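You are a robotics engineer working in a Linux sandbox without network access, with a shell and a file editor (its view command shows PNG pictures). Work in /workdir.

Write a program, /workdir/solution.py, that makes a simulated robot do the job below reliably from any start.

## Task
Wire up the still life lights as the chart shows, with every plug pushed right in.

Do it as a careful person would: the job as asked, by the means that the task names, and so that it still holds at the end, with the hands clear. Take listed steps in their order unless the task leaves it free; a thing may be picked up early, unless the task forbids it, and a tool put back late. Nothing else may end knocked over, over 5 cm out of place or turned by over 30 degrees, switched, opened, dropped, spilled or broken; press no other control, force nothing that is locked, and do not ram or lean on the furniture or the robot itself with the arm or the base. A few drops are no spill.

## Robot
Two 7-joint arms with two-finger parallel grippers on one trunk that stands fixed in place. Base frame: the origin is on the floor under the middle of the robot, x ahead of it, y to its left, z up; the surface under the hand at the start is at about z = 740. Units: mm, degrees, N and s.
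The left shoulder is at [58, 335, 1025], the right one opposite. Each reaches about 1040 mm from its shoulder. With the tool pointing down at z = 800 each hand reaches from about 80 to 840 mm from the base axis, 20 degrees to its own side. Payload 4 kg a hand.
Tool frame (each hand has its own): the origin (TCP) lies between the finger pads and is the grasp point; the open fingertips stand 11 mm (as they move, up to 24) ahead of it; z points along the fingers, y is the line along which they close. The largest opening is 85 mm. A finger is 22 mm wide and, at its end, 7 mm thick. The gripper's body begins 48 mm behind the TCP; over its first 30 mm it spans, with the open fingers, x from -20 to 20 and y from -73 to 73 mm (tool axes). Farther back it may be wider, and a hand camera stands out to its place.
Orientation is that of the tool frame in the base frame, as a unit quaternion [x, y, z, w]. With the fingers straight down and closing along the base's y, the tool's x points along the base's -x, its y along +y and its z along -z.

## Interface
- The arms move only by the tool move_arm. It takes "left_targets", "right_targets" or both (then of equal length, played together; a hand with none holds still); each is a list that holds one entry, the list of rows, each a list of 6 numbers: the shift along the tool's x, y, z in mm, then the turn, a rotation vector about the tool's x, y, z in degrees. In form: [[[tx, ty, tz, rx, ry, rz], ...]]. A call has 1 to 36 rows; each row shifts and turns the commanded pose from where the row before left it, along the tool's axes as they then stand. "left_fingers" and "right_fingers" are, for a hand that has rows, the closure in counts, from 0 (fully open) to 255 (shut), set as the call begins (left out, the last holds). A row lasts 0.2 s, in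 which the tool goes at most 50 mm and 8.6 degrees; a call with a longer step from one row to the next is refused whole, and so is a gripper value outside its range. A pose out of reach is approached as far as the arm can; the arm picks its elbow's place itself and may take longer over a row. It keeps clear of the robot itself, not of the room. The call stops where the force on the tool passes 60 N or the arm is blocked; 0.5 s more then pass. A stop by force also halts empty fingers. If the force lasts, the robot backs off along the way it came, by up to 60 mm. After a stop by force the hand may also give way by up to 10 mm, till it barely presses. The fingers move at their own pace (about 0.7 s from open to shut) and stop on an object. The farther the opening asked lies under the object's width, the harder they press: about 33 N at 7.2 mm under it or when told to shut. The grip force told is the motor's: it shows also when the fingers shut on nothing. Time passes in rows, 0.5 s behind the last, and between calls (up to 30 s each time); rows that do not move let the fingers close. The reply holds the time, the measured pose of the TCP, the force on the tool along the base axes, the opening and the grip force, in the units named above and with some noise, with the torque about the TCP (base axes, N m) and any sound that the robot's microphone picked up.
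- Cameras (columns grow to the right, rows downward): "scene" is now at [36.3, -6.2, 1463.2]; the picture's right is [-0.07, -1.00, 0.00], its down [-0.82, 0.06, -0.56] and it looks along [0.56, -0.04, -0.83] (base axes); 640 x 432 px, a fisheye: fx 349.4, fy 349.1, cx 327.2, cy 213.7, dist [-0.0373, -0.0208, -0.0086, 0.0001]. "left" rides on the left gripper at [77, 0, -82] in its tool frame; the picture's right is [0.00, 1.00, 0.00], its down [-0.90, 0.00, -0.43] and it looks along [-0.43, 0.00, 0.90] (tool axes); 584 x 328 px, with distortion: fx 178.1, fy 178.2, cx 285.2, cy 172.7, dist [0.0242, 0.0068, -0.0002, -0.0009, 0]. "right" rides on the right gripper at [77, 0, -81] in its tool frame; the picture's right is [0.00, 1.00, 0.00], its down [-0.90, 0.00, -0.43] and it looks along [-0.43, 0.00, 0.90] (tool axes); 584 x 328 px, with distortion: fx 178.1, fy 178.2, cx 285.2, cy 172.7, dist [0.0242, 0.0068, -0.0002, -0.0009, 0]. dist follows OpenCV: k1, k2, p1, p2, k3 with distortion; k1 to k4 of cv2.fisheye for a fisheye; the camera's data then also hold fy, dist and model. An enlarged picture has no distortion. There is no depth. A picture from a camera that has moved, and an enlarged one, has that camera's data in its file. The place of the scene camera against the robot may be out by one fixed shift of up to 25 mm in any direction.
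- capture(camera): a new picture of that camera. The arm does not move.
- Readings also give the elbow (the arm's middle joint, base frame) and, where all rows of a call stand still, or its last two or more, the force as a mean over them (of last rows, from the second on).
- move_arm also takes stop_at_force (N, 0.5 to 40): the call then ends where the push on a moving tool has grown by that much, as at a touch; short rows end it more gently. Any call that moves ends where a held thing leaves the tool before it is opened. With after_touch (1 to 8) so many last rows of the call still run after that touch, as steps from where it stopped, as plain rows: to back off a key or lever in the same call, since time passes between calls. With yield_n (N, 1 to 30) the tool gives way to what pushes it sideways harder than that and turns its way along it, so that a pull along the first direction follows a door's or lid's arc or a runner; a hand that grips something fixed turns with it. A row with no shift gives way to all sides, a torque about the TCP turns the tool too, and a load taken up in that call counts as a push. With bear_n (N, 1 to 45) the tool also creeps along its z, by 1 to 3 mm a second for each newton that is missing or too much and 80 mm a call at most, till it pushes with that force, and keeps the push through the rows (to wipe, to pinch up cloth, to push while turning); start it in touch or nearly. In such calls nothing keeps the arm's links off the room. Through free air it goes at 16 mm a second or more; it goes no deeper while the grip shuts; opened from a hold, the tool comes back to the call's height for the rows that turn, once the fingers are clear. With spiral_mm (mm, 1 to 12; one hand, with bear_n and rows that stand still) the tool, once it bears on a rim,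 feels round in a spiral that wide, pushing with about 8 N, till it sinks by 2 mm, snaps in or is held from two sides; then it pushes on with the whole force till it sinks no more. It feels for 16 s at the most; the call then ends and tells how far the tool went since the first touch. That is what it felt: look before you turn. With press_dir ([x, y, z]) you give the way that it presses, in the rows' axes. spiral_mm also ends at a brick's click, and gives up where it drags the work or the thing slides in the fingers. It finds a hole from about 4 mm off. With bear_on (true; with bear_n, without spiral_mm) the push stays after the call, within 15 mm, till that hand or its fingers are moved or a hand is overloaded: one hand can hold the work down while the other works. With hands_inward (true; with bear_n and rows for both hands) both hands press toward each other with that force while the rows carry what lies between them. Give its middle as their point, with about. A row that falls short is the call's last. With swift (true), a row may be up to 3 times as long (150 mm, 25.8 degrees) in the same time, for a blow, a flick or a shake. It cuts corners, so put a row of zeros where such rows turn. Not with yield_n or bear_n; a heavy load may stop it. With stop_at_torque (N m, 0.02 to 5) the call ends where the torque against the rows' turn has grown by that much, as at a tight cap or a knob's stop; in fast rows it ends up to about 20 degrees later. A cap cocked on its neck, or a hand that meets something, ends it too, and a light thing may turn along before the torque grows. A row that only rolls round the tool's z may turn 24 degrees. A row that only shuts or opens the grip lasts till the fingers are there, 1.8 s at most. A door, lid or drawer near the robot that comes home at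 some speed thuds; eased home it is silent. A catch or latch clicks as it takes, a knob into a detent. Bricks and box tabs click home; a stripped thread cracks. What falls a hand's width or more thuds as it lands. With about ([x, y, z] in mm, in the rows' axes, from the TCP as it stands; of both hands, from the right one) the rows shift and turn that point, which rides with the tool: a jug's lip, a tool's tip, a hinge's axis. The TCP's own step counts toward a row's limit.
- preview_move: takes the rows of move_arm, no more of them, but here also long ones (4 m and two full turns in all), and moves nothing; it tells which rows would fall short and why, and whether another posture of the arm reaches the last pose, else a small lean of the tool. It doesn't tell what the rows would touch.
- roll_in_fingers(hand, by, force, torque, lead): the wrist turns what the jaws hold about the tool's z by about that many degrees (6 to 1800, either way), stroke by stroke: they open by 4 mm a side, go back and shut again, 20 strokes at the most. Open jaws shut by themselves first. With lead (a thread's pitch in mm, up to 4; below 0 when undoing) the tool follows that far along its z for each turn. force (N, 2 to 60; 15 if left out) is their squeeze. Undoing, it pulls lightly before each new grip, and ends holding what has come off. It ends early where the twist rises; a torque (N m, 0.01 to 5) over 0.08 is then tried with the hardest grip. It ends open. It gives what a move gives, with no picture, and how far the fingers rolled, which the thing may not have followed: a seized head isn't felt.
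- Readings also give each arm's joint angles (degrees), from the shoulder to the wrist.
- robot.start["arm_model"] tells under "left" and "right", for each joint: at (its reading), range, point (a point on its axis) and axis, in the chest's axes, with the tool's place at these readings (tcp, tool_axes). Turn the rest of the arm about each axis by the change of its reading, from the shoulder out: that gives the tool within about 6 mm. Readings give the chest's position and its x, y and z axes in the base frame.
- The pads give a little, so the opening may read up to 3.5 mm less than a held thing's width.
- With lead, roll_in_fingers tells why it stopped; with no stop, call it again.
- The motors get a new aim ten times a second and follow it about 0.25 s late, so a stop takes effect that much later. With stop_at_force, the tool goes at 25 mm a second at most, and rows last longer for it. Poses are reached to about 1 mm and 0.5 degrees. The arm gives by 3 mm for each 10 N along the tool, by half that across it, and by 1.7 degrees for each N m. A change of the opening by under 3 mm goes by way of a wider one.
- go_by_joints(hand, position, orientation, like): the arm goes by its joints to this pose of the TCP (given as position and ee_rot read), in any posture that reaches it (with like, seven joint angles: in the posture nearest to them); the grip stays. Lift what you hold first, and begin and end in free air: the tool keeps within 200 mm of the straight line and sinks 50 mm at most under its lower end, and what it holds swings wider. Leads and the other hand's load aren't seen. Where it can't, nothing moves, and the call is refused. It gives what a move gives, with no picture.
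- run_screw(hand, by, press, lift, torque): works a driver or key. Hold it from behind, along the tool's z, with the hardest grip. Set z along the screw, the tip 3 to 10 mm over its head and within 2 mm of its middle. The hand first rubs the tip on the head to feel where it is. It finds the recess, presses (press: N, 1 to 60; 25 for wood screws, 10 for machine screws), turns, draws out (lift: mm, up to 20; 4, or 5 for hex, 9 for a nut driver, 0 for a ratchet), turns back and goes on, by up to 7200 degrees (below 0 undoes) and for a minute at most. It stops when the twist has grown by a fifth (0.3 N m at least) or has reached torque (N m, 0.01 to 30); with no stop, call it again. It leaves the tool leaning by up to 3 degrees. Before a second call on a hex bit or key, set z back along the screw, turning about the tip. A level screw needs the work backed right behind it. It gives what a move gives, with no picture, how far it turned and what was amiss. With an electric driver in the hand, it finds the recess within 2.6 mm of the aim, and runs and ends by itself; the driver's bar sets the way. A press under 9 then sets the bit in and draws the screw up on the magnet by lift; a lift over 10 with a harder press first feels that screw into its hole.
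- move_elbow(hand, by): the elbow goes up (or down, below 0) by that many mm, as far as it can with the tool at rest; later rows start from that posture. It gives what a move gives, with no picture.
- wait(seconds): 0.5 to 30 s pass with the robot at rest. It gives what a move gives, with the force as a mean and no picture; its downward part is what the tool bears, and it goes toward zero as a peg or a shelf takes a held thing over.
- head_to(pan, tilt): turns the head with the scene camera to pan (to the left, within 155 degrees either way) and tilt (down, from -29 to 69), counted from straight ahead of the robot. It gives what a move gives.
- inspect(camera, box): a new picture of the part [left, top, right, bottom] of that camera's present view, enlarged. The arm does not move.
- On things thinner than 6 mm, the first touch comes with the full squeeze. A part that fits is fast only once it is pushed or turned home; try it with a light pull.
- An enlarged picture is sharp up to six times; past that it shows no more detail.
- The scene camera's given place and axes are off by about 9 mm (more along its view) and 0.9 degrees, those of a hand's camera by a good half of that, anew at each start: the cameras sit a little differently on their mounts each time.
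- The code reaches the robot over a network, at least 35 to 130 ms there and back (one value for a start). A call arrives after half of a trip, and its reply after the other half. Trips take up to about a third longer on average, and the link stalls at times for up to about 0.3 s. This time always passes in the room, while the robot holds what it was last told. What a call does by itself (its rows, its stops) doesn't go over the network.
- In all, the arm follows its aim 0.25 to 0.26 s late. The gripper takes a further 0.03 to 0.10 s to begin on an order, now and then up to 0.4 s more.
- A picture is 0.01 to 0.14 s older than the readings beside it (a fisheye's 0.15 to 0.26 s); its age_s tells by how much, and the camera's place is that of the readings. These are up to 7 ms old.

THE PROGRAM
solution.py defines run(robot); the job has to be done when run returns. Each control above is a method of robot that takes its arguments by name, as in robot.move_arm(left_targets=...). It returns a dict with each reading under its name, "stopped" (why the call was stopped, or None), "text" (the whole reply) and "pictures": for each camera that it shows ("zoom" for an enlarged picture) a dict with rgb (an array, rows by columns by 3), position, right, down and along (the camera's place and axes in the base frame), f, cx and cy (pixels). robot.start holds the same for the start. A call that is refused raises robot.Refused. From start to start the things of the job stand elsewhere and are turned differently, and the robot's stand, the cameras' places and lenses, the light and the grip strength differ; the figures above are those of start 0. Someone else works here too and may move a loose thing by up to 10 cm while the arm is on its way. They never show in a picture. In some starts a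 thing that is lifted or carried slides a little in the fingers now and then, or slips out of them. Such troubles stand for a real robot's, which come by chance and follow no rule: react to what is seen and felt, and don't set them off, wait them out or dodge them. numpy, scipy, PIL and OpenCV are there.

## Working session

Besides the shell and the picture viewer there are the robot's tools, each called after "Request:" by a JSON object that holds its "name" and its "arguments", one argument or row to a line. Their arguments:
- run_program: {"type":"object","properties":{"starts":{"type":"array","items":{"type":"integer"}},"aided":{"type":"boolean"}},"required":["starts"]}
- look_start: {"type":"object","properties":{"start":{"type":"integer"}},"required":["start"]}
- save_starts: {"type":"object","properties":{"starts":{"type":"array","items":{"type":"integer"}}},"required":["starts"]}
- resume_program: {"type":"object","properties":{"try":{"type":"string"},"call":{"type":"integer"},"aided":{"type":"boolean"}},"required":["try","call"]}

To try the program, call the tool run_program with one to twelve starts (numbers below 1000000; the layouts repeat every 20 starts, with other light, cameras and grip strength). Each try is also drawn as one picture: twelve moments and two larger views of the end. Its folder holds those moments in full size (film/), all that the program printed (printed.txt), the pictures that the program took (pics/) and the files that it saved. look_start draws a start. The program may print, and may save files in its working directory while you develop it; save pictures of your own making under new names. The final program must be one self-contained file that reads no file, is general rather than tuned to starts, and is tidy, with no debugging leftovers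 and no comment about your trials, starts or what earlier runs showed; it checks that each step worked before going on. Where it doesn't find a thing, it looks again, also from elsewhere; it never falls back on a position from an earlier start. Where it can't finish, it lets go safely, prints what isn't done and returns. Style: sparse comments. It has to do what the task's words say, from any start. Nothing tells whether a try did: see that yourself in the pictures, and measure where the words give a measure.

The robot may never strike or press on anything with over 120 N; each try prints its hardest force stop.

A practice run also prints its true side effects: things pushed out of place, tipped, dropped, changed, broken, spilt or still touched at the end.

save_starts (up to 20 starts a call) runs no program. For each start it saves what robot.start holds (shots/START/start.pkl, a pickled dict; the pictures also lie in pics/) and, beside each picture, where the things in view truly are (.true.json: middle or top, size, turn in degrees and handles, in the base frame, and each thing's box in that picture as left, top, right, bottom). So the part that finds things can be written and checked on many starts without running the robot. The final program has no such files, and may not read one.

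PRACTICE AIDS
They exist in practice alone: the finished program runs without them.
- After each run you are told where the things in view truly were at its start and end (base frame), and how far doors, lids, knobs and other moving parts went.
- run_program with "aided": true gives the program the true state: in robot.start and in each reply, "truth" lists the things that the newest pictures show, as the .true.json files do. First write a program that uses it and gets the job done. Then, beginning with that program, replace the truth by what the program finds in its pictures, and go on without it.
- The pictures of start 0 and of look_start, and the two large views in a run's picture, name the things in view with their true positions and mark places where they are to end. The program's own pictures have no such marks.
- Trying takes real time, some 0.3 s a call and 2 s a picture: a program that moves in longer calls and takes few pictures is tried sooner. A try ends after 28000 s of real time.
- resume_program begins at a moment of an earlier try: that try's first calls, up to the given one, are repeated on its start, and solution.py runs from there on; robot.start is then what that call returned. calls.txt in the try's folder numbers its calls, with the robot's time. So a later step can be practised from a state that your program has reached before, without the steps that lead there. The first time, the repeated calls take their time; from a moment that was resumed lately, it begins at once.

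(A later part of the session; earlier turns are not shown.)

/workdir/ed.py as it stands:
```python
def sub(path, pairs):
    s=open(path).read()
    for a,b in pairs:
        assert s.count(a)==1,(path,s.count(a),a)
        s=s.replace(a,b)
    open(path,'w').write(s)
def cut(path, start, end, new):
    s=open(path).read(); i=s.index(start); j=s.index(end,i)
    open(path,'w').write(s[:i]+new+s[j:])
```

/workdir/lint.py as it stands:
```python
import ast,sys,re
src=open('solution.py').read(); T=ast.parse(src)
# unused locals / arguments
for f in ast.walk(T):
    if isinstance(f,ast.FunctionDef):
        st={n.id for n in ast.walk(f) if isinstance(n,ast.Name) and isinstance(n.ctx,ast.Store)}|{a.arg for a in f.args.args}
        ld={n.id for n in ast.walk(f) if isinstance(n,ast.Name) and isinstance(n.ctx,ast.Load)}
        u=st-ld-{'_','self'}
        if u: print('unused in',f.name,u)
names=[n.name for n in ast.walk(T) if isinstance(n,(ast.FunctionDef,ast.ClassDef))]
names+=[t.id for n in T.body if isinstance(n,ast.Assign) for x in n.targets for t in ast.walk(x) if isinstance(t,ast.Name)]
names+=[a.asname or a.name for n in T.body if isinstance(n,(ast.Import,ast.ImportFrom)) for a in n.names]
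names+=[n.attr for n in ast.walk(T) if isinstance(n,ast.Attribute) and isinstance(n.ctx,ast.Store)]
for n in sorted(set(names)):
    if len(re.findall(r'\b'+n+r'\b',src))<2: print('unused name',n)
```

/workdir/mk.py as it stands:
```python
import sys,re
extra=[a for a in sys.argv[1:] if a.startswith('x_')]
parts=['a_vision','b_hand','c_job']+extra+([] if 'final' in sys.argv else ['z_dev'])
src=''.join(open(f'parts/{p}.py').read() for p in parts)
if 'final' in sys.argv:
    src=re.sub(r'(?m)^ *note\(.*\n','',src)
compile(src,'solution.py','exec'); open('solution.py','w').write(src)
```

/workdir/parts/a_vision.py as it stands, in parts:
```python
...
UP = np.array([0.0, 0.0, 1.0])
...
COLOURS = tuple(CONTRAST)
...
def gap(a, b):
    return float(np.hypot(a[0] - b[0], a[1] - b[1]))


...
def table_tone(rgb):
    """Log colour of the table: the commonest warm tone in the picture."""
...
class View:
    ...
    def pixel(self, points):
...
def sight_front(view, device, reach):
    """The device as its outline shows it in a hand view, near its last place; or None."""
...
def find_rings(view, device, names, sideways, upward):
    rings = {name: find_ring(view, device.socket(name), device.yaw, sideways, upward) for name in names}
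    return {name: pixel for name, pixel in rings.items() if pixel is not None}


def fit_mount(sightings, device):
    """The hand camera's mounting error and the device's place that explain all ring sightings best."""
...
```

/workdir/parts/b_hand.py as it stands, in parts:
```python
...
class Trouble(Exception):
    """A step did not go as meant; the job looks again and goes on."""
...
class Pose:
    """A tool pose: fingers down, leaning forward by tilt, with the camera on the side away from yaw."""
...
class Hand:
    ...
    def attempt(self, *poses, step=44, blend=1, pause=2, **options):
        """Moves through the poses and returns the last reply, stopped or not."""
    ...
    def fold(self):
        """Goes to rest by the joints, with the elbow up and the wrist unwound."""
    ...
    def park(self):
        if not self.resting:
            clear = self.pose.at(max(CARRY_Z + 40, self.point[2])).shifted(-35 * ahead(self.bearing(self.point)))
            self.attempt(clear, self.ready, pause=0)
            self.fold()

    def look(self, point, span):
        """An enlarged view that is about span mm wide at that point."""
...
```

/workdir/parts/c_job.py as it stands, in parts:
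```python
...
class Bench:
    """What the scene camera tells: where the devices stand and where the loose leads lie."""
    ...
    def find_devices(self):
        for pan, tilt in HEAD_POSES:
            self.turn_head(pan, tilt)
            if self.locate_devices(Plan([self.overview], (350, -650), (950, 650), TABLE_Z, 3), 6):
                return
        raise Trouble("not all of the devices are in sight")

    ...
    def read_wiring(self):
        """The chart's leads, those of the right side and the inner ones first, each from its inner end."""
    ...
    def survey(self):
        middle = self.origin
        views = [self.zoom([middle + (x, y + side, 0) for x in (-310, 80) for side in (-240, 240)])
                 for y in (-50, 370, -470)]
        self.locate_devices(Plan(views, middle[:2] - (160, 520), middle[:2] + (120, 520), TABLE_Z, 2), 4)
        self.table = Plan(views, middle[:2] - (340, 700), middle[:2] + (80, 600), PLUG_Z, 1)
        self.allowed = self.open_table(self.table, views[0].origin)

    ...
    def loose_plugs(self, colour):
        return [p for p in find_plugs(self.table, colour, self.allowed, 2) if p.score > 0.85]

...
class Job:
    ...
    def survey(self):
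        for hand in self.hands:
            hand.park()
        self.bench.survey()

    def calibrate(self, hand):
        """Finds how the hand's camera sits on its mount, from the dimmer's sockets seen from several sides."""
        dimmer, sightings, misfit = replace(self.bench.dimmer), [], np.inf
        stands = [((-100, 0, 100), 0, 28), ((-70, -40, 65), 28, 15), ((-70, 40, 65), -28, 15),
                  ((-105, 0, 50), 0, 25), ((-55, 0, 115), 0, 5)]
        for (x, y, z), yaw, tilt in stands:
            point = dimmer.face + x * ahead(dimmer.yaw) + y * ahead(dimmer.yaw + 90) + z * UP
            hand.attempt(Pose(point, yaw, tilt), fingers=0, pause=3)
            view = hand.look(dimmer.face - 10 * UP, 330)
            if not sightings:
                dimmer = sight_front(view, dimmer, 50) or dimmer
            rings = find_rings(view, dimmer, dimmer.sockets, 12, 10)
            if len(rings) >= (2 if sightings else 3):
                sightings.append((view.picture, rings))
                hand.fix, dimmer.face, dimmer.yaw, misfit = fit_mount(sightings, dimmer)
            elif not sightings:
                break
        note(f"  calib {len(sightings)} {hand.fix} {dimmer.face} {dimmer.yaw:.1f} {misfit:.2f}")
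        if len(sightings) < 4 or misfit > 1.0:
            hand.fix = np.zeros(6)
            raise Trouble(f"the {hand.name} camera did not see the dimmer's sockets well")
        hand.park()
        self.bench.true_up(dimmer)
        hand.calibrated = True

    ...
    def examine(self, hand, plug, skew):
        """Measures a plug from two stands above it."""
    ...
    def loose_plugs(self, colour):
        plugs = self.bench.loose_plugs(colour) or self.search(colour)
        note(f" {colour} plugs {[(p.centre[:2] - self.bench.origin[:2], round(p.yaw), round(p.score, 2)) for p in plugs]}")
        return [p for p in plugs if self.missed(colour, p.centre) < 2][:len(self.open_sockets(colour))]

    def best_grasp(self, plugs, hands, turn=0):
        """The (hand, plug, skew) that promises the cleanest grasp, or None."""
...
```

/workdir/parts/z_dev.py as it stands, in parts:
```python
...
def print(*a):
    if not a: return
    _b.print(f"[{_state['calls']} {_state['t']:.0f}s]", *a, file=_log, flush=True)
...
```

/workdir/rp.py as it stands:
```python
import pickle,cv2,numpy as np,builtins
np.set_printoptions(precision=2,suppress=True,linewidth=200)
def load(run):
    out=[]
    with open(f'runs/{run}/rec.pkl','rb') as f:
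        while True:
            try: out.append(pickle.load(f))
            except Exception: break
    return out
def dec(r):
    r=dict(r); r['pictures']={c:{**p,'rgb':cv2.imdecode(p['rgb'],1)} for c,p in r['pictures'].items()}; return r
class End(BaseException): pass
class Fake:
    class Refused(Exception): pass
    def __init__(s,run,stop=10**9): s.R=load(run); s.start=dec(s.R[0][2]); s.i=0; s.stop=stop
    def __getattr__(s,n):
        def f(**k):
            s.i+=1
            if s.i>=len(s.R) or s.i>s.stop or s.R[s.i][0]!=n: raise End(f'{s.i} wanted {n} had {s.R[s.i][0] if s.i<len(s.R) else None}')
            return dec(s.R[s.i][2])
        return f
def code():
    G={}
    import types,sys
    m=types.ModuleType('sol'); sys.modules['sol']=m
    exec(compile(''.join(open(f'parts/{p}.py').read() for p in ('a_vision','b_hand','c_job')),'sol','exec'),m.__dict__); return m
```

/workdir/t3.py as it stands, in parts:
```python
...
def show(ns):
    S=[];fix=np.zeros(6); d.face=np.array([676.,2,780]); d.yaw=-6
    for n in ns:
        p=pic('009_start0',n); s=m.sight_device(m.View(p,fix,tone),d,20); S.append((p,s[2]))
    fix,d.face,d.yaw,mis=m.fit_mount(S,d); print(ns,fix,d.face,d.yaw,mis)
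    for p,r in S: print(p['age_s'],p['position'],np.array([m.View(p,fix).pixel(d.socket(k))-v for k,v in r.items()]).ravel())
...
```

View /workdir/tmp/a.png

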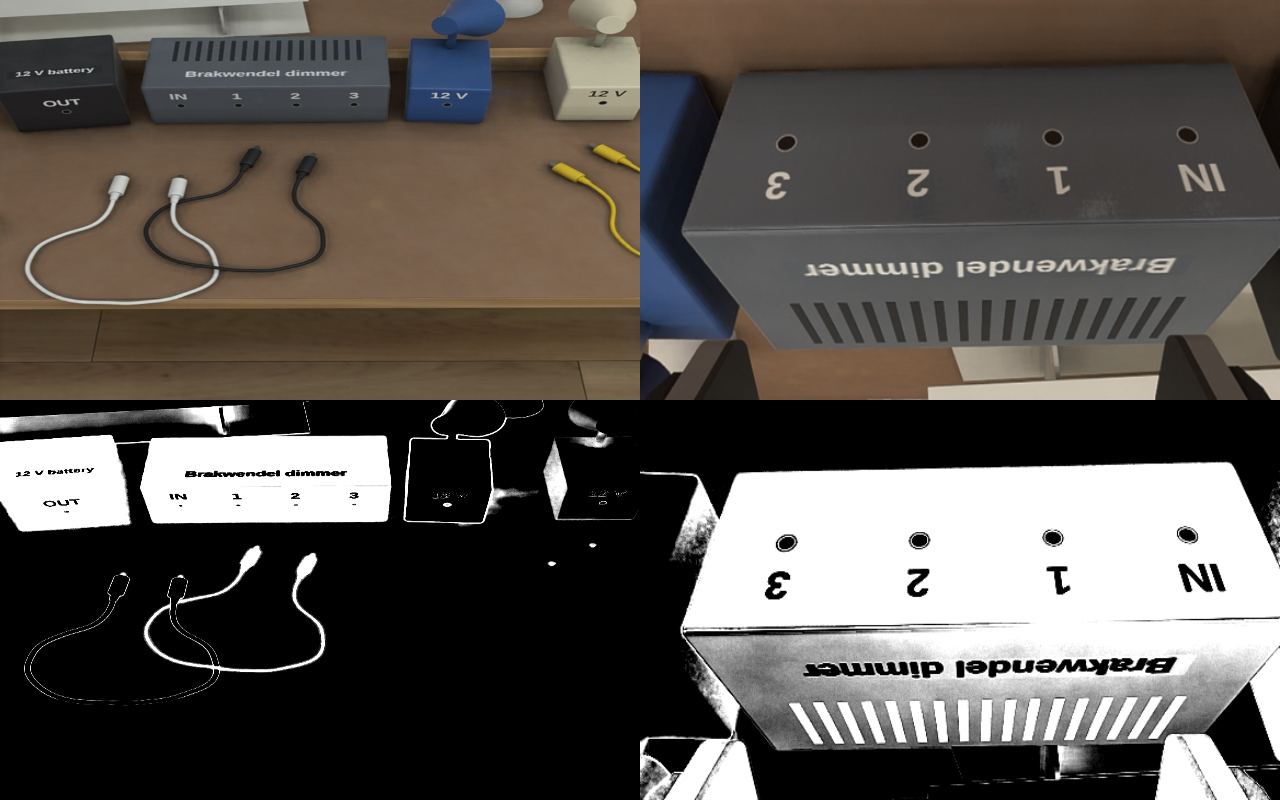

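```bash
cd /workdir && python - <<'E'
from ed import *
sub('parts/c_job.py',[
('''    def calibrate(self, hand):
        """Finds how the hand's camera sits on its mount, from the dimmer's sockets seen from several sides."""
        dimmer, sightings, misfit = replace(self.bench.dimmer), [], np.inf
        stands = [((-100, 0, 100), 0, 28), ((-70, -40, 65), 28, 15), ((-70, 40, 65), -28, 15),
''','''    def sight_dimmer(self, hand):
        """The dimmer as a hand's camera sees it, sought from one stand after another until its sockets show."""
        guess = self.bench.dimmer
        for x, y in ((-130, 0), (-200, 0), (-60, 0), (-150, 80), (-150, -80)):
            hand.attempt(Pose(guess.face + (x, y, 130), 0, 25), fingers=0, pause=3)
            dimmer = sight_front(hand.look(guess.face - 40 * UP, 600), guess, 120)
            note(f"  dimmer {dimmer and dimmer.face - guess.face}")
            if dimmer and len(find_rings(hand.look(dimmer.face, 330), dimmer, dimmer.sockets, 12, 10)) > 2:
                return dimmer
        raise Trouble(f"the {hand.name} camera did not find the dimmer")

    def calibrate(self, hand):
        """Finds how the hand's camera sits on its mount, from the dimmer's sockets seen from several sides."""
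        dimmer, sightings, misfit = self.sight_dimmer(hand), [], np.inf
        stands = [((-100, 0, 100), 0, 28), ((-70, -40, 65), 28, 15), ((-70, 40, 65), -28, 15),
'''),
('''            hand.attempt(Pose(point, yaw, tilt), fingers=0, pause=3)
            view = hand.look(dimmer.face - 10 * UP, 330)
            if not sightings:
                dimmer = sight_front(view, dimmer, 50) or dimmer
            rings = find_rings(view, dimmer, dimmer.sockets, 12, 10)
            if len(rings) >= (2 if sightings else 3):
                sightings.append((view.picture, rings))
                hand.fix, dimmer.face, dimmer.yaw, misfit = fit_mount(sightings, dimmer)
            elif not sightings:
                break
''','''            hand.attempt(Pose(point, yaw, tilt), pause=3)
            view = hand.look(dimmer.face - 10 * UP, 330)
            rings = find_rings(view, dimmer, dimmer.sockets, 16, 14)
            if len(rings) >= (2 if sightings else 3):
                sightings.append((view.picture, rings))
                hand.fix, dimmer.face, dimmer.yaw, misfit = fit_mount(sightings, dimmer)
'''),
])
E
cat > t27.py <<'E'
# tolerance of the first steps to a wrong scene camera pose
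from rp import *
import sys,glob
from scipy.spatial.transform import Rotation as Ro
m=code(); m.note=lambda *a:None
rng=np.random.default_rng(int(sys.argv[2]))
for d in sorted(glob.glob(f'runs/{sys.argv[1]}_start*')):
    R=load(d[5:]); sc=[i for i,(n,k,r) in enumerate(R) if n in('capture','inspect') and k['camera']=='scene'][:5]
    P=[next(iter(dec(R[i][2])['pictures'].values())) for i in sc]
    out=[]; ref=None
    for t in range(5):
        dp=rng.normal(size=3); dp*=45/np.linalg.norm(dp)*(t>0); dr=rng.normal(size=3); dr*=2.0/np.linalg.norm(dr)*(t>0); Q=Ro.from_rotvec(dr,degrees=True)
        class L:
            def picture(s,c,box=None):
                p=dict(s.q.pop(0)); p['position']=np.array(p['position'])+dp
                for k in('right','down','along'): p[k]=Q.apply(np.array(p[k],float))
                return p
            def call(s,*a,**k): pass
        l=L(); l.q=list(P); b=m.Bench(l)
        try:
            b.find_devices(); w=b.read_wiring(); b.survey()
            px=np.array([b.overview.pixel(x.face-40*m.UP) for x in b.devices])
            if ref is None: ref=px,w,b.dimmer.face
            out.append(f"{np.abs(px-ref[0]).max():.0f}px {w==ref[1]} {(b.dimmer.face-ref[2])[:2].round().astype(int)} s{(b.devices[2].face[1]-b.devices[4].face[1]):.0f}")
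        except Exception as e: out.append(f'FAIL {len(l.q)} {dp.round()}')
    print(d[14:],' | '.join(out),flush=True)
E
timeout 550 python t27.py 029 1
```

```text
110 0px True [0 0] s594 | 1px True [-17  56] s610 | 3px True [-55  14] s576 | 1px True [-69  -9] s586 | 1px True [-51 -40] s590
111 0px True [0 0] s623 | 3px True [ 26 -45] s639 | 1px True [-12 -59] s620 | 1px True [ 9 10] s627 | 4px True [ 86 -27] s655
112 0px True [0 0] s615 | 3px True [-69  22] s568 | 1px True [-10  27] s627 | 3px True [ 71 -20] s659 | 1px True [-20  35] s586
113 0px True [0 0] s584 | 2px True [-15  14] s556 | 2px True [41 19] s624 | 1px True [38 18] s572 | 2px True [-2 11] s558
114 0px True [0 0] s606 | 1px True [-34  17] s598 | 0px True [-38  -9] s602 | 1px True [-28  -4] s580 | 1px True [  6 -36] s590
115 0px True [0 0] s612 | 2px True [-75   2] s574 | 2px True [-42  14] s625 | 1px True [-40  18] s612 | 1px True [-57  12] s602
118 0px True [0 0] s624 | 2px True [-36  24] s602 | 3px True [ -5 -68] s620 | 5px True [ 63 -16] s674 | 2px True [-37  16] s600
119 0px True [0 0] s614 | 1px True [-32   5] s596 | 0px True [-12  -7] s594 | 3px True [-25 -30] s620 | 1px True [-1 16] s580
157 0px True [0 0] s602 | 1px True [-18  31] s608 | 2px True [ 77 -48] s638 | 0px True [ 22 -14] s586 | 1px True [-30 -62] s592
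35 0px True [0 0] s606 | 2px True [-26  12] s564 | 0px True [-41  23] s572 | 1px True [-55  23] s586 | 3px True [-45  28] s562
78 0px True [0 0] s616 | 2px True [61 23] s626 | 2px True [  5 -36] s624 | 5px True [-2 -7] s630 | 1px True [ -7 -21] s604
88 0px True [0 0] s602 | 1px True [14 42] s586 | 1px True [-43 -12] s604 | 1px True [-40  22] s598 | 2px True [ 34 -43] s622
```

```bash
cd /workdir && cat > parts/x_early.py <<'E'


def _work(self):
    for hand in self.hands:
        hand.fold()
    self.bench.find_devices()
    self.wiring = self.bench.read_wiring()
    note("WIRING", self.wiring == {'white': ['3', 'BLUE'], 'green': ['2', 'CREAM'], 'black': ['IN', 'OUT'], 'yellow': ['1', 'RED']})
    for hand in self.hands:
        self.survey(); self.calibrate(hand)
    self.survey()
    def err(p):
        T = [t for t in _state.get("truth", []) if t["name"] == p.colour + " plug"]
        return round(min([gap(t["centre"], p.centre) for t in T] + [99]), 1)
    found = {c: self.bench.loose_plugs(c) for c in COLOURS}
    note("SCENE", {c: [(round(p.score, 2)) for p in P] for c, P in found.items()})
    for hand, colours in zip(self.hands, (("green", "white", "black"), ("yellow", "black", "white"))):
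        for c in colours:
            grasp = self.best_grasp(found[c], [hand])
            if grasp:
                try:
                    p = self.examine(*grasp); note("HAND", hand.name, c, err(p), round(p.score, 2), round(gap(p.centre, grasp[1].centre)))
                except Trouble as t:
                    note("HAND", hand.name, c, "FAIL", t)
        hand.park()
Job.work = _work
Job.report = lambda self: None
E
python mk.py x_early
```

```text
(no output)
```

Request:
{"name": "run_program", "arguments": {
  "starts": [236,300,301,302,303,304,305,306,307,308,309,310],
  "aided": true
}}

```text
start 236: the program ran to its end; ended at 107 s after 84 calls; force stops 0; side effects: none; picture: runs/032_start236/film.png
truly, at the start (base frame, mm): green lead middle [368.0, 341.0, 739.0]; green plug middle [476.0, 320.0, 746.0], turned -113.0 degrees; green plug middle [456.0, 276.0, 746.0], turned -113.0 degrees; white lead middle [413.0, 159.0, 742.0]; white plug middle [522.0, 173.0, 746.0], turned -96.0 degrees; white plug middle [517.0, 124.0, 747.0], turned -93.0 degrees; black lead middle [458.0, 71.0, 743.0]; black plug middle [568.0, 65.0, 746.0], turned -105.0 degrees; black plug middle [554.0, 17.0, 746.0], turned -106.0 degrees; yellow lead middle [473.0, -290.0, 742.0]; yellow plug middle [540.0, -203.0, 746.0], turned -51.0 degrees; yellow plug middle [572.0, -242.0, 746.0], turned -51.0 degrees; blue spotlight middle [698.0, -114.0, 807.0], turned -94.0 degrees; cream spotlight middle [699.0, -239.0, 807.0], turned -90.0 degrees; battery pack middle [675.0, 230.0, 782.0], turned -82.0 degrees; lamp dimmer middle [685.0, 50.0, 777.0], turned -90.0 degrees
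truly, at the end (base frame, mm): green lead middle [368.0, 341.0, 739.0]; green plug middle [476.0, 320.0, 746.0], turned -113.0 degrees; green plug middle [456.0, 276.0, 746.0], turned -113.0 degrees; white lead middle [413.0, 159.0, 742.0]; white plug middle [522.0, 173.0, 746.0], turned -96.0 degrees; white plug middle [517.0, 124.0, 747.0], turned -93.0 degrees; black lead middle [458.0, 71.0, 743.0]; black plug middle [568.0, 65.0, 746.0], turned -105.0 degrees; black plug middle [554.0, 17.0, 746.0], turned -106.0 degrees; yellow lead middle [473.0, -290.0, 742.0]; yellow plug middle [540.0, -203.0, 746.0], turned -51.0 degrees; yellow plug middle [572.0, -242.0, 746.0], turned -51.0 degrees

start 300: the program ran to its end; ended at 108 s after 84 calls; force stops 0; side effects: none; picture: runs/032_start300/film.png
truly, at the start (base frame, mm): green lead middle [513.0, 130.0, 742.0]; green plug middle [584.0, 214.0, 746.0], turned -54.0 degrees; green plug middle [613.0, 173.0, 746.0], turned -48.0 degrees; white lead middle [497.0, 35.0, 744.0]; white plug middle [609.0, 33.0, 746.0], turned -100.0 degrees; white plug middle [595.0, -14.0, 746.0], turned -106.0 degrees; black lead middle [488.0, -139.0, 742.0]; black plug middle [570.0, -65.0, 746.0], turned -61.0 degrees; black plug middle [594.0, -109.0, 746.0], turned -61.0 degrees; yellow lead middle [425.0, -266.0, 740.0]; yellow plug middle [528.0, -230.0, 746.0], turned -84.0 degrees; yellow plug middle [533.0, -278.0, 746.0], turned -84.0 degrees; red spotlight middle [732.0, 306.0, 807.0], turned -89.0 degrees; battery pack middle [735.0, 190.0, 782.0], turned -90.0 degrees; lamp dimmer middle [726.0, -3.0, 777.0], turned -96.0 degrees
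truly, at the end (base frame, mm): green lead middle [513.0, 130.0, 742.0]; green plug middle [584.0, 214.0, 746.0], turned -54.0 degrees; green plug middle [613.0, 173.0, 746.0], turned -48.0 degrees; white lead middle [497.0, 35.0, 744.0]; white plug middle [609.0, 33.0, 746.0], turned -100.0 degrees; white plug middle [595.0, -14.0, 746.0], turned -106.0 degrees; black lead middle [488.0, -139.0, 742.0]; black plug middle [570.0, -65.0, 746.0], turned -61.0 degrees; black plug middle [594.0, -109.0, 746.0], turned -61.0 degrees; yellow lead middle [425.0, -266.0, 740.0]; yellow plug middle [528.0, -230.0, 746.0], turned -84.0 degrees; yellow plug middle [533.0, -278.0, 746.0], turned -84.0 degrees

start 301: the program ran to its end; ended at 106 s after 84 calls; force stops 0; side effects: none; picture: runs/032_start301/film.png
truly, at the start (base frame, mm): green lead middle [415.0, 307.0, 742.0]; green plug middle [513.0, 358.0, 746.0], turned -75.0 degrees; green plug middle [525.0, 310.0, 746.0], turned -75.0 degrees; white lead middle [435.0, 129.0, 742.0]; white plug middle [531.0, 182.0, 746.0], turned -74.0 degrees; white plug middle [545.0, 134.0, 746.0], turned -74.0 degrees; black lead middle [456.0, -105.0, 742.0]; black plug middle [559.0, -72.0, 746.0], turned -85.0 degrees; black plug middle [564.0, -121.0, 746.0], turned -84.0 degrees; yellow lead middle [386.0, -188.0, 741.0]; yellow plug middle [490.0, -135.0, 746.0], turned -71.0 degrees; yellow plug middle [494.0, -189.0, 746.0], turned -78.0 degrees; battery pack middle [672.0, 230.0, 782.0], turned -99.0 degrees; red spotlight middle [695.0, 349.0, 807.0], turned -90.0 degrees; cream spotlight middle [698.0, -230.0, 807.0], turned -93.0 degrees; blue spotlight middle [699.0, -119.0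, 807.0], turned -88.0 degrees
truly, at the end (base frame, mm): green lead middle [415.0, 307.0, 742.0]; green plug middle [513.0, 358.0, 746.0], turned -75.0 degrees; green plug middle [525.0, 310.0, 746.0], turned -75.0 degrees; white lead middle [435.0, 129.0, 742.0]; white plug middle [531.0, 182.0, 746.0], turned -74.0 degrees; white plug middle [545.0, 134.0, 746.0], turned -74.0 degrees; black lead middle [456.0, -105.0, 742.0]; black plug middle [559.0, -72.0, 746.0], turned -85.0 degrees; black plug middle [564.0, -121.0, 746.0], turned -84.0 degrees; yellow lead middle [386.0, -188.0, 741.0]; yellow plug middle [490.0, -135.0, 746.0], turned -71.0 degrees; yellow plug middle [494.0, -189.0, 746.0], turned -78.0 degrees

start 302: the program ran to its end; ended at 120 s after 84 calls; force stops 0; side effects: none; picture: runs/032_start302/film.png
truly, at the start (base frame, mm): green lead middle [430.0, 171.0, 742.0]; green plug middle [526.0, 223.0, 746.0], turned -75.0 degrees; green plug middle [540.0, 175.0, 746.0], turned -75.0 degrees; white lead middle [437.0, 4.0, 744.0]; white plug middle [548.0, -3.0, 746.0], turned -109.0 degrees; white plug middle [532.0, -49.0, 747.0], turned -108.0 degrees; black lead middle [452.0, -83.0, 742.0]; black plug middle [560.0, -104.0, 746.0], turned -114.0 degrees; black plug middle [539.0, -150.0, 746.0], turned -114.0 degrees; yellow lead middle [409.0, -251.0, 742.0]; yellow plug middle [519.0, -252.0, 746.0], turned -104.0 degrees; yellow plug middle [507.0, -301.0, 746.0], turned -104.0 degrees; cream spotlight middle [699.0, -340.0, 807.0], turned -90.0 degrees; blue spotlight middle [700.0, -234.0, 807.0], turned -90.0 degrees; lamp dimmer middle [677.0, -58.0, 777.0], turned -95.0 degrees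; battery pack middle [685.0, 140.0, 782.0], turned -90.0 degrees
truly, at the end (base frame, mm): green lead middle [430.0, 171.0, 742.0]; green plug middle [526.0, 223.0, 746.0], turned -75.0 degrees; green plug middle [540.0, 175.0, 746.0], turned -75.0 degrees; white lead middle [437.0, 4.0, 744.0]; white plug middle [548.0, -3.0, 746.0], turned -109.0 degrees; white plug middle [532.0, -49.0, 747.0], turned -108.0 degrees; black lead middle [452.0, -83.0, 742.0]; black plug middle [560.0, -104.0, 746.0], turned -114.0 degrees; black plug middle [539.0, -150.0, 746.0], turned -114.0 degrees; yellow lead middle [409.0, -251.0, 742.0]; yellow plug middle [519.0, -252.0, 746.0], turned -104.0 degrees; yellow plug middle [507.0, -301.0, 746.0], turned -104.0 degrees

start 303: the program ran to its end; ended at 121 s after 84 calls; force stops 0; side effects: none; picture: runs/032_start303/film.png
truly, at the start (base frame, mm): green lead middle [381.0, 323.0, 742.0]; green plug middle [473.0, 382.0, 746.0], turned -71.0 degrees; green plug middle [490.0, 335.0, 746.0], turned -71.0 degrees; white lead middle [372.0, 125.0, 742.0]; white plug middle [480.0, 105.0, 746.0], turned -113.0 degrees; white plug middle [460.0, 59.0, 746.0], turned -113.0 degrees; black lead middle [362.0, -89.0, 743.0]; black plug middle [464.0, -43.0, 746.0], turned -78.0 degrees; black plug middle [473.0, -96.0, 746.0], turned -79.0 degrees; yellow lead middle [365.0, -211.0, 743.0]; yellow plug middle [473.0, -192.0, 746.0], turned -95.0 degrees; yellow plug middle [472.0, -246.0, 746.0], turned -95.0 degrees; cream spotlight middle [599.0, -240.0, 807.0], turned -90.0 degrees; blue spotlight middle [600.0, -127.0, 807.0], turned -89.0 degrees; red spotlight middle [591.0,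 359.0, 807.0], turned -88.0 degrees; battery pack middle [585.0, 240.0, 782.0], turned -90.0 degrees
truly, at the end (base frame, mm): green lead middle [381.0, 323.0, 742.0]; green plug middle [473.0, 382.0, 746.0], turned -71.0 degrees; green plug middle [490.0, 335.0, 746.0], turned -71.0 degrees; white lead middle [372.0, 125.0, 742.0]; white plug middle [480.0, 105.0, 746.0], turned -113.0 degrees; white plug middle [460.0, 59.0, 746.0], turned -113.0 degrees; black lead middle [362.0, -89.0, 743.0]; black plug middle [464.0, -43.0, 746.0], turned -78.0 degrees; black plug middle [473.0, -96.0, 746.0], turned -79.0 degrees; yellow lead middle [365.0, -211.0, 743.0]; yellow plug middle [473.0, -192.0, 746.0], turned -95.0 degrees; yellow plug middle [472.0, -246.0, 746.0], turned -95.0 degrees

start 304: the program ran to its end; ended at 110 s after 84 calls; force stops 0; side effects: none; picture: runs/032_start304/film.png
truly, at the start (base frame, mm): green lead middle [440.0, 275.0, 742.0]; green plug middle [548.0, 251.0, 746.0], turned -115.0 degrees; green plug middle [527.0, 206.0, 746.0], turned -115.0 degrees; white lead middle [447.0, 45.0, 743.0]; white plug middle [521.0, 126.0, 746.0], turned -55.0 degrees; white plug middle [550.0, 85.0, 746.0], turned -56.0 degrees; black lead middle [460.0, -76.0, 743.0]; black plug middle [568.0, -100.0, 746.0], turned -117.0 degrees; black plug middle [545.0, -144.0, 746.0], turned -116.0 degrees; yellow lead middle [433.0, -185.0, 744.0]; yellow plug middle [539.0, -214.0, 746.0], turned -118.0 degrees; yellow plug middle [517.0, -257.0, 746.0], turned -118.0 degrees; blue spotlight middle [700.0, -185.0, 807.0], turned -90.0 degrees; cream spotlight middle [696.0, -289.0, 807.0], turned -90.0 degrees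; battery pack middle [676.0, 179.0, 782.0], turned -89.0 degrees; red spotlight middle [696.0, 303.0, 807.0], turned -90.0 degrees
truly, at the end (base frame, mm): green lead middle [440.0, 275.0, 742.0]; green plug middle [548.0, 251.0, 746.0], turned -115.0 degrees; green plug middle [527.0, 206.0, 746.0], turned -115.0 degrees; white lead middle [447.0, 45.0, 743.0]; white plug middle [521.0, 126.0, 746.0], turned -55.0 degrees; white plug middle [550.0, 85.0, 746.0], turned -56.0 degrees; black lead middle [460.0, -76.0, 743.0]; black plug middle [568.0, -100.0, 746.0], turned -117.0 degrees; black plug middle [545.0, -144.0, 746.0], turned -116.0 degrees; yellow lead middle [433.0, -185.0, 744.0]; yellow plug middle [539.0, -214.0, 746.0], turned -118.0 degrees; yellow plug middle [517.0, -257.0, 746.0], turned -118.0 degrees

start 305: the program ran to its end; ended at 110 s after 84 calls; force stops 0; side effects: none; picture: runs/032_start305/film.png
truly, at the start (base frame, mm): green lead middle [361.0, 335.0, 742.0]; green plug middle [471.0, 328.0, 746.0], turned -106.0 degrees; green plug middle [457.0, 280.0, 746.0], turned -106.0 degrees; white lead middle [340.0, 85.0, 742.0]; white plug middle [450.0, 87.0, 746.0], turned -102.0 degrees; white plug middle [439.0, 39.0, 746.0], turned -102.0 degrees; black lead middle [322.0, -93.0, 742.0]; black plug middle [410.0, -26.0, 746.0], turned -66.0 degrees; black plug middle [430.0, -72.0, 746.0], turned -66.0 degrees; yellow lead middle [306.0, -243.0, 742.0]; yellow plug middle [400.0, -187.0, 746.0], turned -73.0 degrees; yellow plug middle [415.0, -234.0, 746.0], turned -73.0 degrees; blue spotlight middle [599.0, -127.0, 807.0], turned -91.0 degrees; cream spotlight middle [599.0,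 -240.0, 807.0], turned -90.0 degrees; battery pack middle [567.0, 236.0, 782.0], turned -96.0 degrees; red spotlight middle [596.0, 353.0, 807.0], turned -90.0 degrees
truly, at the end (base frame, mm): green lead middle [361.0, 335.0, 742.0]; green plug middle [471.0, 328.0, 746.0], turned -106.0 degrees; green plug middle [457.0, 280.0, 746.0], turned -106.0 degrees; white lead middle [340.0, 85.0, 742.0]; white plug middle [450.0, 87.0, 746.0], turned -102.0 degrees; white plug middle [439.0, 39.0, 746.0], turned -102.0 degrees; black lead middle [322.0, -93.0, 742.0]; black plug middle [410.0, -26.0, 746.0], turned -66.0 degrees; black plug middle [430.0, -72.0, 746.0], turned -66.0 degrees; yellow lead middle [306.0, -243.0, 742.0]; yellow plug middle [400.0, -187.0, 746.0], turned -73.0 degrees; yellow plug middle [415.0, -234.0, 746.0], turned -73.0 degrees

start 306: the program ran to its end; ended at 109 s after 84 calls; force stops 0; side effects: none; picture: runs/032_start306/film.png
truly, at the start (base frame, mm): green lead middle [464.0, 260.0, 742.0]; green plug middle [556.0, 320.0, 746.0], turned -70.0 degrees; green plug middle [573.0, 273.0, 746.0], turned -70.0 degrees; white lead middle [480.0, 98.0, 742.0]; white plug middle [587.0, 124.0, 746.0], turned -90.0 degrees; white plug middle [587.0, 74.0, 746.0], turned -90.0 degrees; black lead middle [499.0, -102.0, 743.0]; black plug middle [582.0, -29.0, 746.0], turned -64.0 degrees; black plug middle [604.0, -74.0, 746.0], turned -63.0 degrees; yellow lead middle [488.0, -224.0, 743.0]; yellow plug middle [599.0, -218.0, 746.0], turned -98.0 degrees; yellow plug middle [589.0, -267.0, 746.0], turned -101.0 degrees; battery pack middle [719.0, 231.0, 782.0], turned -84.0 degrees; red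 spotlight middle [746.0, 353.0, 807.0], turned -90.0 degrees; lamp dimmer middle [735.0, 50.0, 777.0], turned -90.0 degrees; blue spotlight middle [749.0, -128.0, 807.0], turned -87.0 degrees
truly, at the end (base frame, mm): green lead middle [464.0, 260.0, 742.0]; green plug middle [556.0, 320.0, 746.0], turned -70.0 degrees; green plug middle [573.0, 273.0, 746.0], turned -70.0 degrees; white lead middle [480.0, 98.0, 742.0]; white plug middle [587.0, 124.0, 746.0], turned -90.0 degrees; white plug middle [587.0, 74.0, 746.0], turned -90.0 degrees; black lead middle [499.0, -102.0, 743.0]; black plug middle [582.0, -29.0, 746.0], turned -64.0 degrees; black plug middle [604.0, -74.0, 746.0], turned -63.0 degrees; yellow lead middle [488.0, -224.0, 743.0]; yellow plug middle [599.0, -218.0, 746.0], turned -98.0 degrees; yellow plug middle [589.0, -267.0, 746.0], turned -101.0 degrees

start 307: the program ran to its end; ended at 108 s after 84 calls; force stops 0; side effects: none; picture: runs/032_start307/film.png
truly, at the start (base frame, mm): green lead middle [430.0, 265.0, 742.0]; green plug middle [525.0, 321.0, 746.0], turned -73.0 degrees; green plug middle [540.0, 273.0, 746.0], turned -73.0 degrees; white lead middle [375.0, 76.0, 744.0]; white plug middle [471.0, 130.0, 746.0], turned -74.0 degrees; white plug middle [484.0, 82.0, 746.0], turned -74.0 degrees; black lead middle [356.0, -47.0, 743.0]; black plug middle [464.0, -33.0, 746.0], turned -97.0 degrees; black plug middle [462.0, -84.0, 747.0], turned -99.0 degrees; yellow lead middle [375.0, -129.0, 743.0]; yellow plug middle [477.0, -173.0, 746.0], turned -125.0 degrees; yellow plug middle [447.0, -214.0, 746.0], turned -127.0 degrees; cream spotlight middle [649.0, -290.0, 807.0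], turned -90.0 degrees; blue spotlight middle [649.0, -183.0, 807.0], turned -89.0 degrees; battery pack middle [617.0, 181.0, 782.0], turned -83.0 degrees; red spotlight middle [644.0, 304.0, 807.0], turned -89.0 degrees
truly, at the end (base frame, mm): green lead middle [430.0, 265.0, 742.0]; green plug middle [525.0, 321.0, 746.0], turned -73.0 degrees; green plug middle [540.0, 273.0, 746.0], turned -73.0 degrees; white lead middle [375.0, 76.0, 744.0]; white plug middle [471.0, 130.0, 746.0], turned -74.0 degrees; white plug middle [484.0, 82.0, 746.0], turned -74.0 degrees; black lead middle [356.0, -47.0, 743.0]; black plug middle [464.0, -33.0, 746.0], turned -97.0 degrees; black plug middle [462.0, -84.0, 747.0], turned -99.0 degrees; yellow lead middle [375.0, -129.0, 743.0]; yellow plug middle [477.0, -173.0, 746.0], turned -125.0 degrees; yellow plug middle [447.0, -214.0, 746.0], turned -127.0 degrees

start 308: the program ran to its end; ended at 109 s after 84 calls; force stops 0; side effects: none; picture: runs/032_start308/film.png
truly, at the start (base frame, mm): green lead middle [247.0, 162.0, 732.0]; green plug middle [339.0, 211.0, 746.0], turned -69.0 degrees; green plug middle [365.0, 158.0, 746.0], turned -88.0 degrees; white lead middle [357.0, 123.0, 742.0]; white plug middle [468.0, 108.0, 746.0], turned -110.0 degrees; white plug middle [450.0, 62.0, 746.0], turned -115.0 degrees; black lead middle [308.0, -87.0, 742.0]; black plug middle [418.0, -91.0, 746.0], turned -105.0 degrees; black plug middle [405.0, -139.0, 746.0], turned -105.0 degrees; yellow lead middle [361.0, -251.0, 742.0]; yellow plug middle [468.0, -223.0, 746.0], turned -89.0 degrees; yellow plug middle [469.0, -273.0, 746.0], turned -89.0 degrees; battery pack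 middle [566.0, 135.0, 782.0], turned -87.0 degrees; blue spotlight middle [600.0, -235.0, 807.0], turned -90.0 degrees; red spotlight middle [596.0, 253.0, 807.0], turned -90.0 degrees; lamp dimmer middle [564.0, -46.0, 777.0], turned -92.0 degrees
truly, at the end (base frame, mm): green lead middle [247.0, 162.0, 732.0]; green plug middle [339.0, 211.0, 746.0], turned -69.0 degrees; green plug middle [365.0, 158.0, 746.0], turned -88.0 degrees; white lead middle [357.0, 123.0, 742.0]; white plug middle [468.0, 108.0, 746.0], turned -110.0 degrees; white plug middle [450.0, 62.0, 746.0], turned -115.0 degrees; black lead middle [308.0, -87.0, 742.0]; black plug middle [418.0, -91.0, 746.0], turned -105.0 degrees; black plug middle [405.0, -139.0, 746.0], turned -105.0 degrees; yellow lead middle [361.0, -251.0, 742.0]; yellow plug middle [468.0, -223.0, 746.0], turned -89.0 degrees; yellow plug middle [469.0, -273.0, 746.0], turned -89.0 degrees

start 309: the program ran to its end; ended at 110 s after 84 calls; force stops 0; side effects: none; picture: runs/032_start309/film.png
truly, at the start (base frame, mm): green lead middle [436.0, 103.0, 742.0]; green plug middle [535.0, 150.0, 746.0], turned -77.0 degrees; green plug middle [546.0, 101.0, 746.0], turned -77.0 degrees; white lead middle [382.0, 21.0, 744.0]; white plug middle [477.0, 88.0, 746.0], turned -72.0 degrees; white plug middle [485.0, 29.0, 746.0], turned -68.0 degrees; black lead middle [399.0, -120.0, 744.0]; black plug middle [509.0, -145.0, 746.0], turned -110.0 degrees; black plug middle [483.0, -188.0, 746.0], turned -118.0 degrees; yellow lead middle [292.0, -276.0, 731.0]; yellow plug middle [393.0, -236.0, 746.0], turned -82.0 degrees; yellow plug middle [400.0, -283.0, 747.0], turned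 -81.0 degrees; battery pack middle [635.0, 140.0, 782.0], turned -90.0 degrees; cream spotlight middle [649.0, -340.0, 807.0], turned -90.0 degrees; red spotlight middle [644.0, 259.0, 807.0], turned -85.0 degrees; blue spotlight middle [650.0, -234.0, 807.0], turned -90.0 degrees
truly, at the end (base frame, mm): green lead middle [436.0, 103.0, 742.0]; green plug middle [535.0, 150.0, 746.0], turned -77.0 degrees; green plug middle [546.0, 101.0, 746.0], turned -77.0 degrees; white lead middle [382.0, 21.0, 744.0]; white plug middle [477.0, 88.0, 746.0], turned -72.0 degrees; white plug middle [485.0, 29.0, 746.0], turned -68.0 degrees; black lead middle [399.0, -120.0, 744.0]; black plug middle [509.0, -145.0, 746.0], turned -110.0 degrees; black plug middle [483.0, -188.0, 746.0], turned -118.0 degrees; yellow lead middle [292.0, -276.0, 731.0]; yellow plug middle [393.0, -236.0, 746.0], turned -82.0 degrees; yellow plug middle [400.0, -283.0, 747.0], turned -81.0 degrees

start 310: the program ran to its end; ended at 109 s after 84 calls; force stops 0; side effects: none; picture: runs/032_start310/film.png
truly, at the start (base frame, mm): green lead middle [341.0, 118.0, 742.0]; green plug middle [425.0, 185.0, 746.0], turned -64.0 degrees; green plug middle [448.0, 141.0, 746.0], turned -65.0 degrees; white lead middle [355.0, -29.0, 743.0]; white plug middle [462.0, -6.0, 746.0], turned -90.0 degrees; white plug middle [463.0, -57.0, 746.0], turned -90.0 degrees; black lead middle [366.0, -236.0, 743.0]; black plug middle [454.0, -170.0, 746.0], turned -64.0 degrees; black plug middle [475.0, -214.0, 746.0], turned -63.0 degrees; yellow lead middle [327.0, -328.0, 742.0]; yellow plug middle [429.0, -291.0, 747.0], turned -86.0 degrees; yellow plug middle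 [437.0, -340.0, 746.0], turned -83.0 degrees; battery pack middle [560.0, 133.0, 782.0], turned -90.0 degrees; blue spotlight middle [600.0, -234.0, 807.0], turned -90.0 degrees; red spotlight middle [589.0, 255.0, 807.0], turned -95.0 degrees; cream spotlight middle [599.0, -340.0, 807.0], turned -90.0 degrees
truly, at the end (base frame, mm): green lead middle [341.0, 118.0, 742.0]; green plug middle [425.0, 185.0, 746.0], turned -64.0 degrees; green plug middle [448.0, 141.0, 746.0], turned -65.0 degrees; white lead middle [355.0, -29.0, 743.0]; white plug middle [462.0, -6.0, 746.0], turned -90.0 degrees; white plug middle [463.0, -57.0, 746.0], turned -90.0 degrees; black lead middle [366.0, -236.0, 743.0]; black plug middle [454.0, -170.0, 746.0], turned -64.0 degrees; black plug middle [475.0, -214.0, 746.0], turned -63.0 degrees; yellow lead middle [327.0, -328.0, 742.0]; yellow plug middle [429.0, -291.0, 747.0], turned -86.0 degrees; yellow plug middle [437.0, -340.0, 746.0], turned -83.0 degrees
```

```bash
cd /workdir && for d in runs/032_start*; do echo "${d:14} $(grep -E 'WIRING|  dimmer|calib|eye|HAND|CRASH|Not done' $d/log.txt | sed -E 's/^\[[0-9]+ [0-9]+s\] +//; s/calib ([0-9]) .* ([0-9.]+)$/cal\1 \2/; s/eye ([0-9]).*/eye\1/; s/HAND (l|r)[a-z]+ (.)[a-z]+/\1\2/; s/ +/ /g' | tr '\n' '|')"; done; grep -h SCENE runs/032_start*/log.txt | sed 's/.*SCENE//'
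cat > t28.py <<'E'
# hand camera table tone: first wide look, second look, and the looks at plugs
from rp import *
import sys,glob
m=code()
for d in sorted(glob.glob(f'runs/{sys.argv[1]}_start*')):
    R=load(d[5:]); s=d[14:]
    for h in('left','right'):
        z=[i for i,(n,k,r) in enumerate(R) if n=='inspect' and k['camera']==h]
        T=np.array([m.table_tone(dec(R[i][2])['pictures']['zoom']['rgb']) for i in z])
        ref=np.median(T[7:],0); f=lambda t:np.array([(t-ref).mean(),(t-ref)[0]-(t-ref)[1],(t-ref)[2]-(t-ref)[1]])
        s+=f' {h[0]} wide {f(T[0])} old {f(T[2])}'
    print(s)
E
python t28.py 032
```

```text
236 WIRING True|dimmer [-56.5 20.9 0. ]|cal5 0.23|eye4|dimmer [-10.5 -3. 0. ]|cal5 0.29|lg 1.4 1.28 1|lw 1.3 1.29 2|lb 0.5 1.27 1|ry 2.1 1.28 1|rb 1.3 1.28 2|rw 1.5 1.29 2|
300 WIRING True|dimmer [ 18.5 -12.7 0. ]|cal5 0.17|eye4|dimmer [6.5 5.4 0. ]|cal5 0.22|lg 1.6 1.28 2|lw 0.4 1.28 1|lb 0.9 1.27 0|ry 0.6 1.28 1|rb 1.1 1.28 1|rw 0.6 1.28 1|
301 WIRING True|dimmer [14.5 -2. 0. ]|cal5 0.36|eye4|dimmer [ 12.5 -11. 0. ]|cal5 0.24|lg 1.4 1.28 1|lw 2.2 1.29 1|lb 1.8 1.29 1|ry 0.2 1.28 3|rb 0.7 1.28 2|rw 0.6 1.28 1|
302 WIRING True|dimmer [-11.5 18.3 0. ]|cal5 0.17|eye4|dimmer [-4.5 4.3 0. ]|cal5 0.30|lg 1.2 1.28 1|lw 0.7 1.28 1|lb 0.6 1.27 0|ry 0.6 1.29 1|rb 1.0 1.28 2|rw 0.7 1.29 2|
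303 WIRING True|dimmer [-22.5 -3. 0. ]|cal5 0.46|eye4|dimmer [3.5 4.1 0. ]|cal5 0.24|lg 1.6 1.27 2|lw 1.2 1.28 1|lb 1.1 1.28 0|ry 1.1 1.27 1|rb 1.6 1.28 1|rw 1.8 1.28 1|
304 WIRING True|dimmer [-20.5 8.9 0. ]|cal5 0.23|eye4|dimmer [ 7.5 -4.1 0. ]|cal5 0.26|lg 1.0 1.28 0|lw 1.3 1.28 2|lb 0.8 1.28 2|ry 0.8 1.28 2|rb 1.2 1.27 2|rw 0.5 1.28 2|
305 WIRING True|dimmer [ 9.5 -6.3 0. ]|cal5 0.17|eye4|dimmer [-3.5 -3.4 0. ]|cal5 0.21|lg 0.6 1.28 1|lw 0.9 1.29 1|lb 0.6 1.28 0|ry 1.1 1.28 1|rb 0.5 1.28 2|rw 1.5 1.28 2|
306 WIRING True|dimmer [ -0.5 -29. 0. ]|cal5 0.22|eye4|dimmer [-7.5 -1. 0. ]|cal5 0.35|lg 1.5 1.28 2|lw 0.4 1.29 3|lb 1.3 1.28 2|ry 2.3 1.28 2|rb 1.5 1.28 2|rw 1.6 1.29 1|
307 WIRING True|dimmer [-16.5 -10.9 0. ]|cal5 0.32|eye4|dimmer [1.5 8.1 0. ]|cal5 0.44|lg 0.6 1.28 0|lw 0.4 1.28 3|lb 0.5 1.28 2|ry 1.6 1.28 2|rb 1.6 1.29 2|rw 1.5 1.28 2|
308 WIRING True|dimmer [19.5 21.2 0. ]|cal5 0.21|eye4|dimmer [-3.5 1.1 0. ]|cal5 0.43|lg 1.2 1.28 0|lw 1.1 1.28 1|lb 1.1 1.27 1|ry 0.9 1.28 2|rb 0.8 1.28 0|rw 0.9 1.28 1|
309 WIRING True|dimmer [-23.5 -9.9 0. ]|cal5 0.16|eye4|dimmer [-4.5 1.1 0. ]|cal5 0.23|lg 0.5 1.28 1|lw 0.5 1.28 2|lb 0.5 1.29 2|ry 1.4 1.28 1|rb 1.2 1.28 1|rw 1.2 1.29 1|
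310 WIRING True|dimmer [ -3.5 -18.9 0. ]|cal5 0.34|eye4|dimmer [13.5 2.1 0. ]|cal5 0.21|lg 0.5 1.28 3|lw 0.4 1.29 2|lb 0.8 1.28 1|ry 0.5 1.27 2|rb 0.6 1.28 1|rw 1.0 1.28 1|
 {'black': [1.26, 1.24], 'white': [1.29, 1.29], 'yellow': [1.29, 1.27], 'green': [1.3, 1.3]}
 {'black': [1.28, 1.27], 'white': [1.29, 1.29], 'yellow': [1.29, 1.28], 'green': [1.29, 1.27]}
 {'black': [1.23, 1.23], 'white': [1.3, 1.29], 'yellow': [1.29, 1.28], 'green': [1.28, 1.28]}
 {'black': [1.23, 1.23], 'white': [1.29, 1.29], 'yellow': [1.28, 1.28], 'green': [1.28, 1.27]}
 {'black': [1.25, 1.24], 'white': [1.3, 1.3], 'yellow': [1.28, 1.28], 'green': [1.28, 1.28]}
 {'black': [1.22, 1.21], 'white': [1.29, 1.29], 'yellow': [1.29, 1.28], 'green': [1.3, 1.29]}
 {'black': [1.22, 1.21], 'white': [1.3, 1.3], 'yellow': [1.3, 1.3], 'green': [1.29, 1.29]}
 {'black': [1.27, 1.26], 'white': [1.29, 1.29], 'yellow': [1.27, 1.26], 'green': [1.28, 1.27]}
 {'black': [1.2, 1.2], 'white': [1.3, 1.3], 'yellow': [1.29, 1.29], 'green': [1.27, 1.27]}
 {'black': [1.21, 1.15], 'white': [1.3, 1.3], 'yellow': [1.29, 1.28], 'green': [1.28, 1.27]}
 {'black': [1.23, 1.21], 'white': [1.3, 1.29], 'yellow': [1.29, 1.29], 'green': [1.29, 1.27]}
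 {'black': [1.27, 1.26], 'white': [1.3, 1.3], 'yellow': [1.29, 1.29], 'green': [1.29, 1.28]}
236 l wide [-0.1  -0.01 -0.01] old [-0.12 -0.01 -0.  ] r wide [ 0.   -0.01 -0.01] old [-0.05 -0.01  0.01]
300 l wide [-0.02  0.   -0.  ] old [-0.08  0.01  0.01] r wide [-0.04 -0.   -0.01] old [-0.02 -0.01 -0.01]
301 l wide [ 0.04 -0.    0.01] old [-0.11 -0.01  0.01] r wide [-0.08  0.   -0.01] old [-0.18 -0.01 -0.01]
302 l wide [-0.03  0.    0.  ] old [-0.2  0.   0. ] r wide [-0.06 -0.01 -0.01] old [-0.11 -0.02 -0.01]
303 l wide [-0.04 -0.   -0.01] old [-0.15 -0.   -0.  ] r wide [ 0.02  0.   -0.  ] old [-0.08 -0.01  0.  ]
304 l wide [-0.03 -0.   -0.01] old [-0.12 -0.    0.  ] r wide [-0.04  0.01  0.  ] old [-0.08  0.01  0.  ]
305 l wide [ 0.07 -0.    0.  ] old [-0.18 -0.    0.01] r wide [ 0.01 -0.   -0.01] old [ 0.02 -0.   -0.  ]
306 l wide [0.01 0.   0.  ] old [-0.04 -0.    0.  ] r wide [ 0.03  0.   -0.  ] old [-0.05 -0.01  0.  ]
307 l wide [-0.1   0.    0.01] old [-0.13 -0.01  0.  ] r wide [-0.08 -0.   -0.01] old [-0.13 -0.01 -0.02]
308 l wide [0.05 0.   0.  ] old [-0.03 -0.01  0.  ] r wide [0.04 0.01 0.  ] old [-0.11  0.    0.  ]
309 l wide [-0.02 -0.    0.  ] old [-0.18 -0.   -0.  ] r wide [-0.13 -0.   -0.  ] old [-0.14  0.    0.01]
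310 l wide [0.06 0.01 0.  ] old [-0.1  0.   0. ] r wide [-0.11  0.01 -0.01] old [-0.08  0.    0.  ]
```

```bash
cd /workdir && python mk.py final && python lint.py; awk 'length>120{print FILENAME": "FNR": "length}' solution.py; wc -l solution.py; rm -rf old/parts_033; cp -r parts old/parts_033; cp solution.py final_033.py; md5sum solution.py
```

```text
1403 solution.py
3ec7537a6b1336d97f804d3dc329503c  solution.py
```

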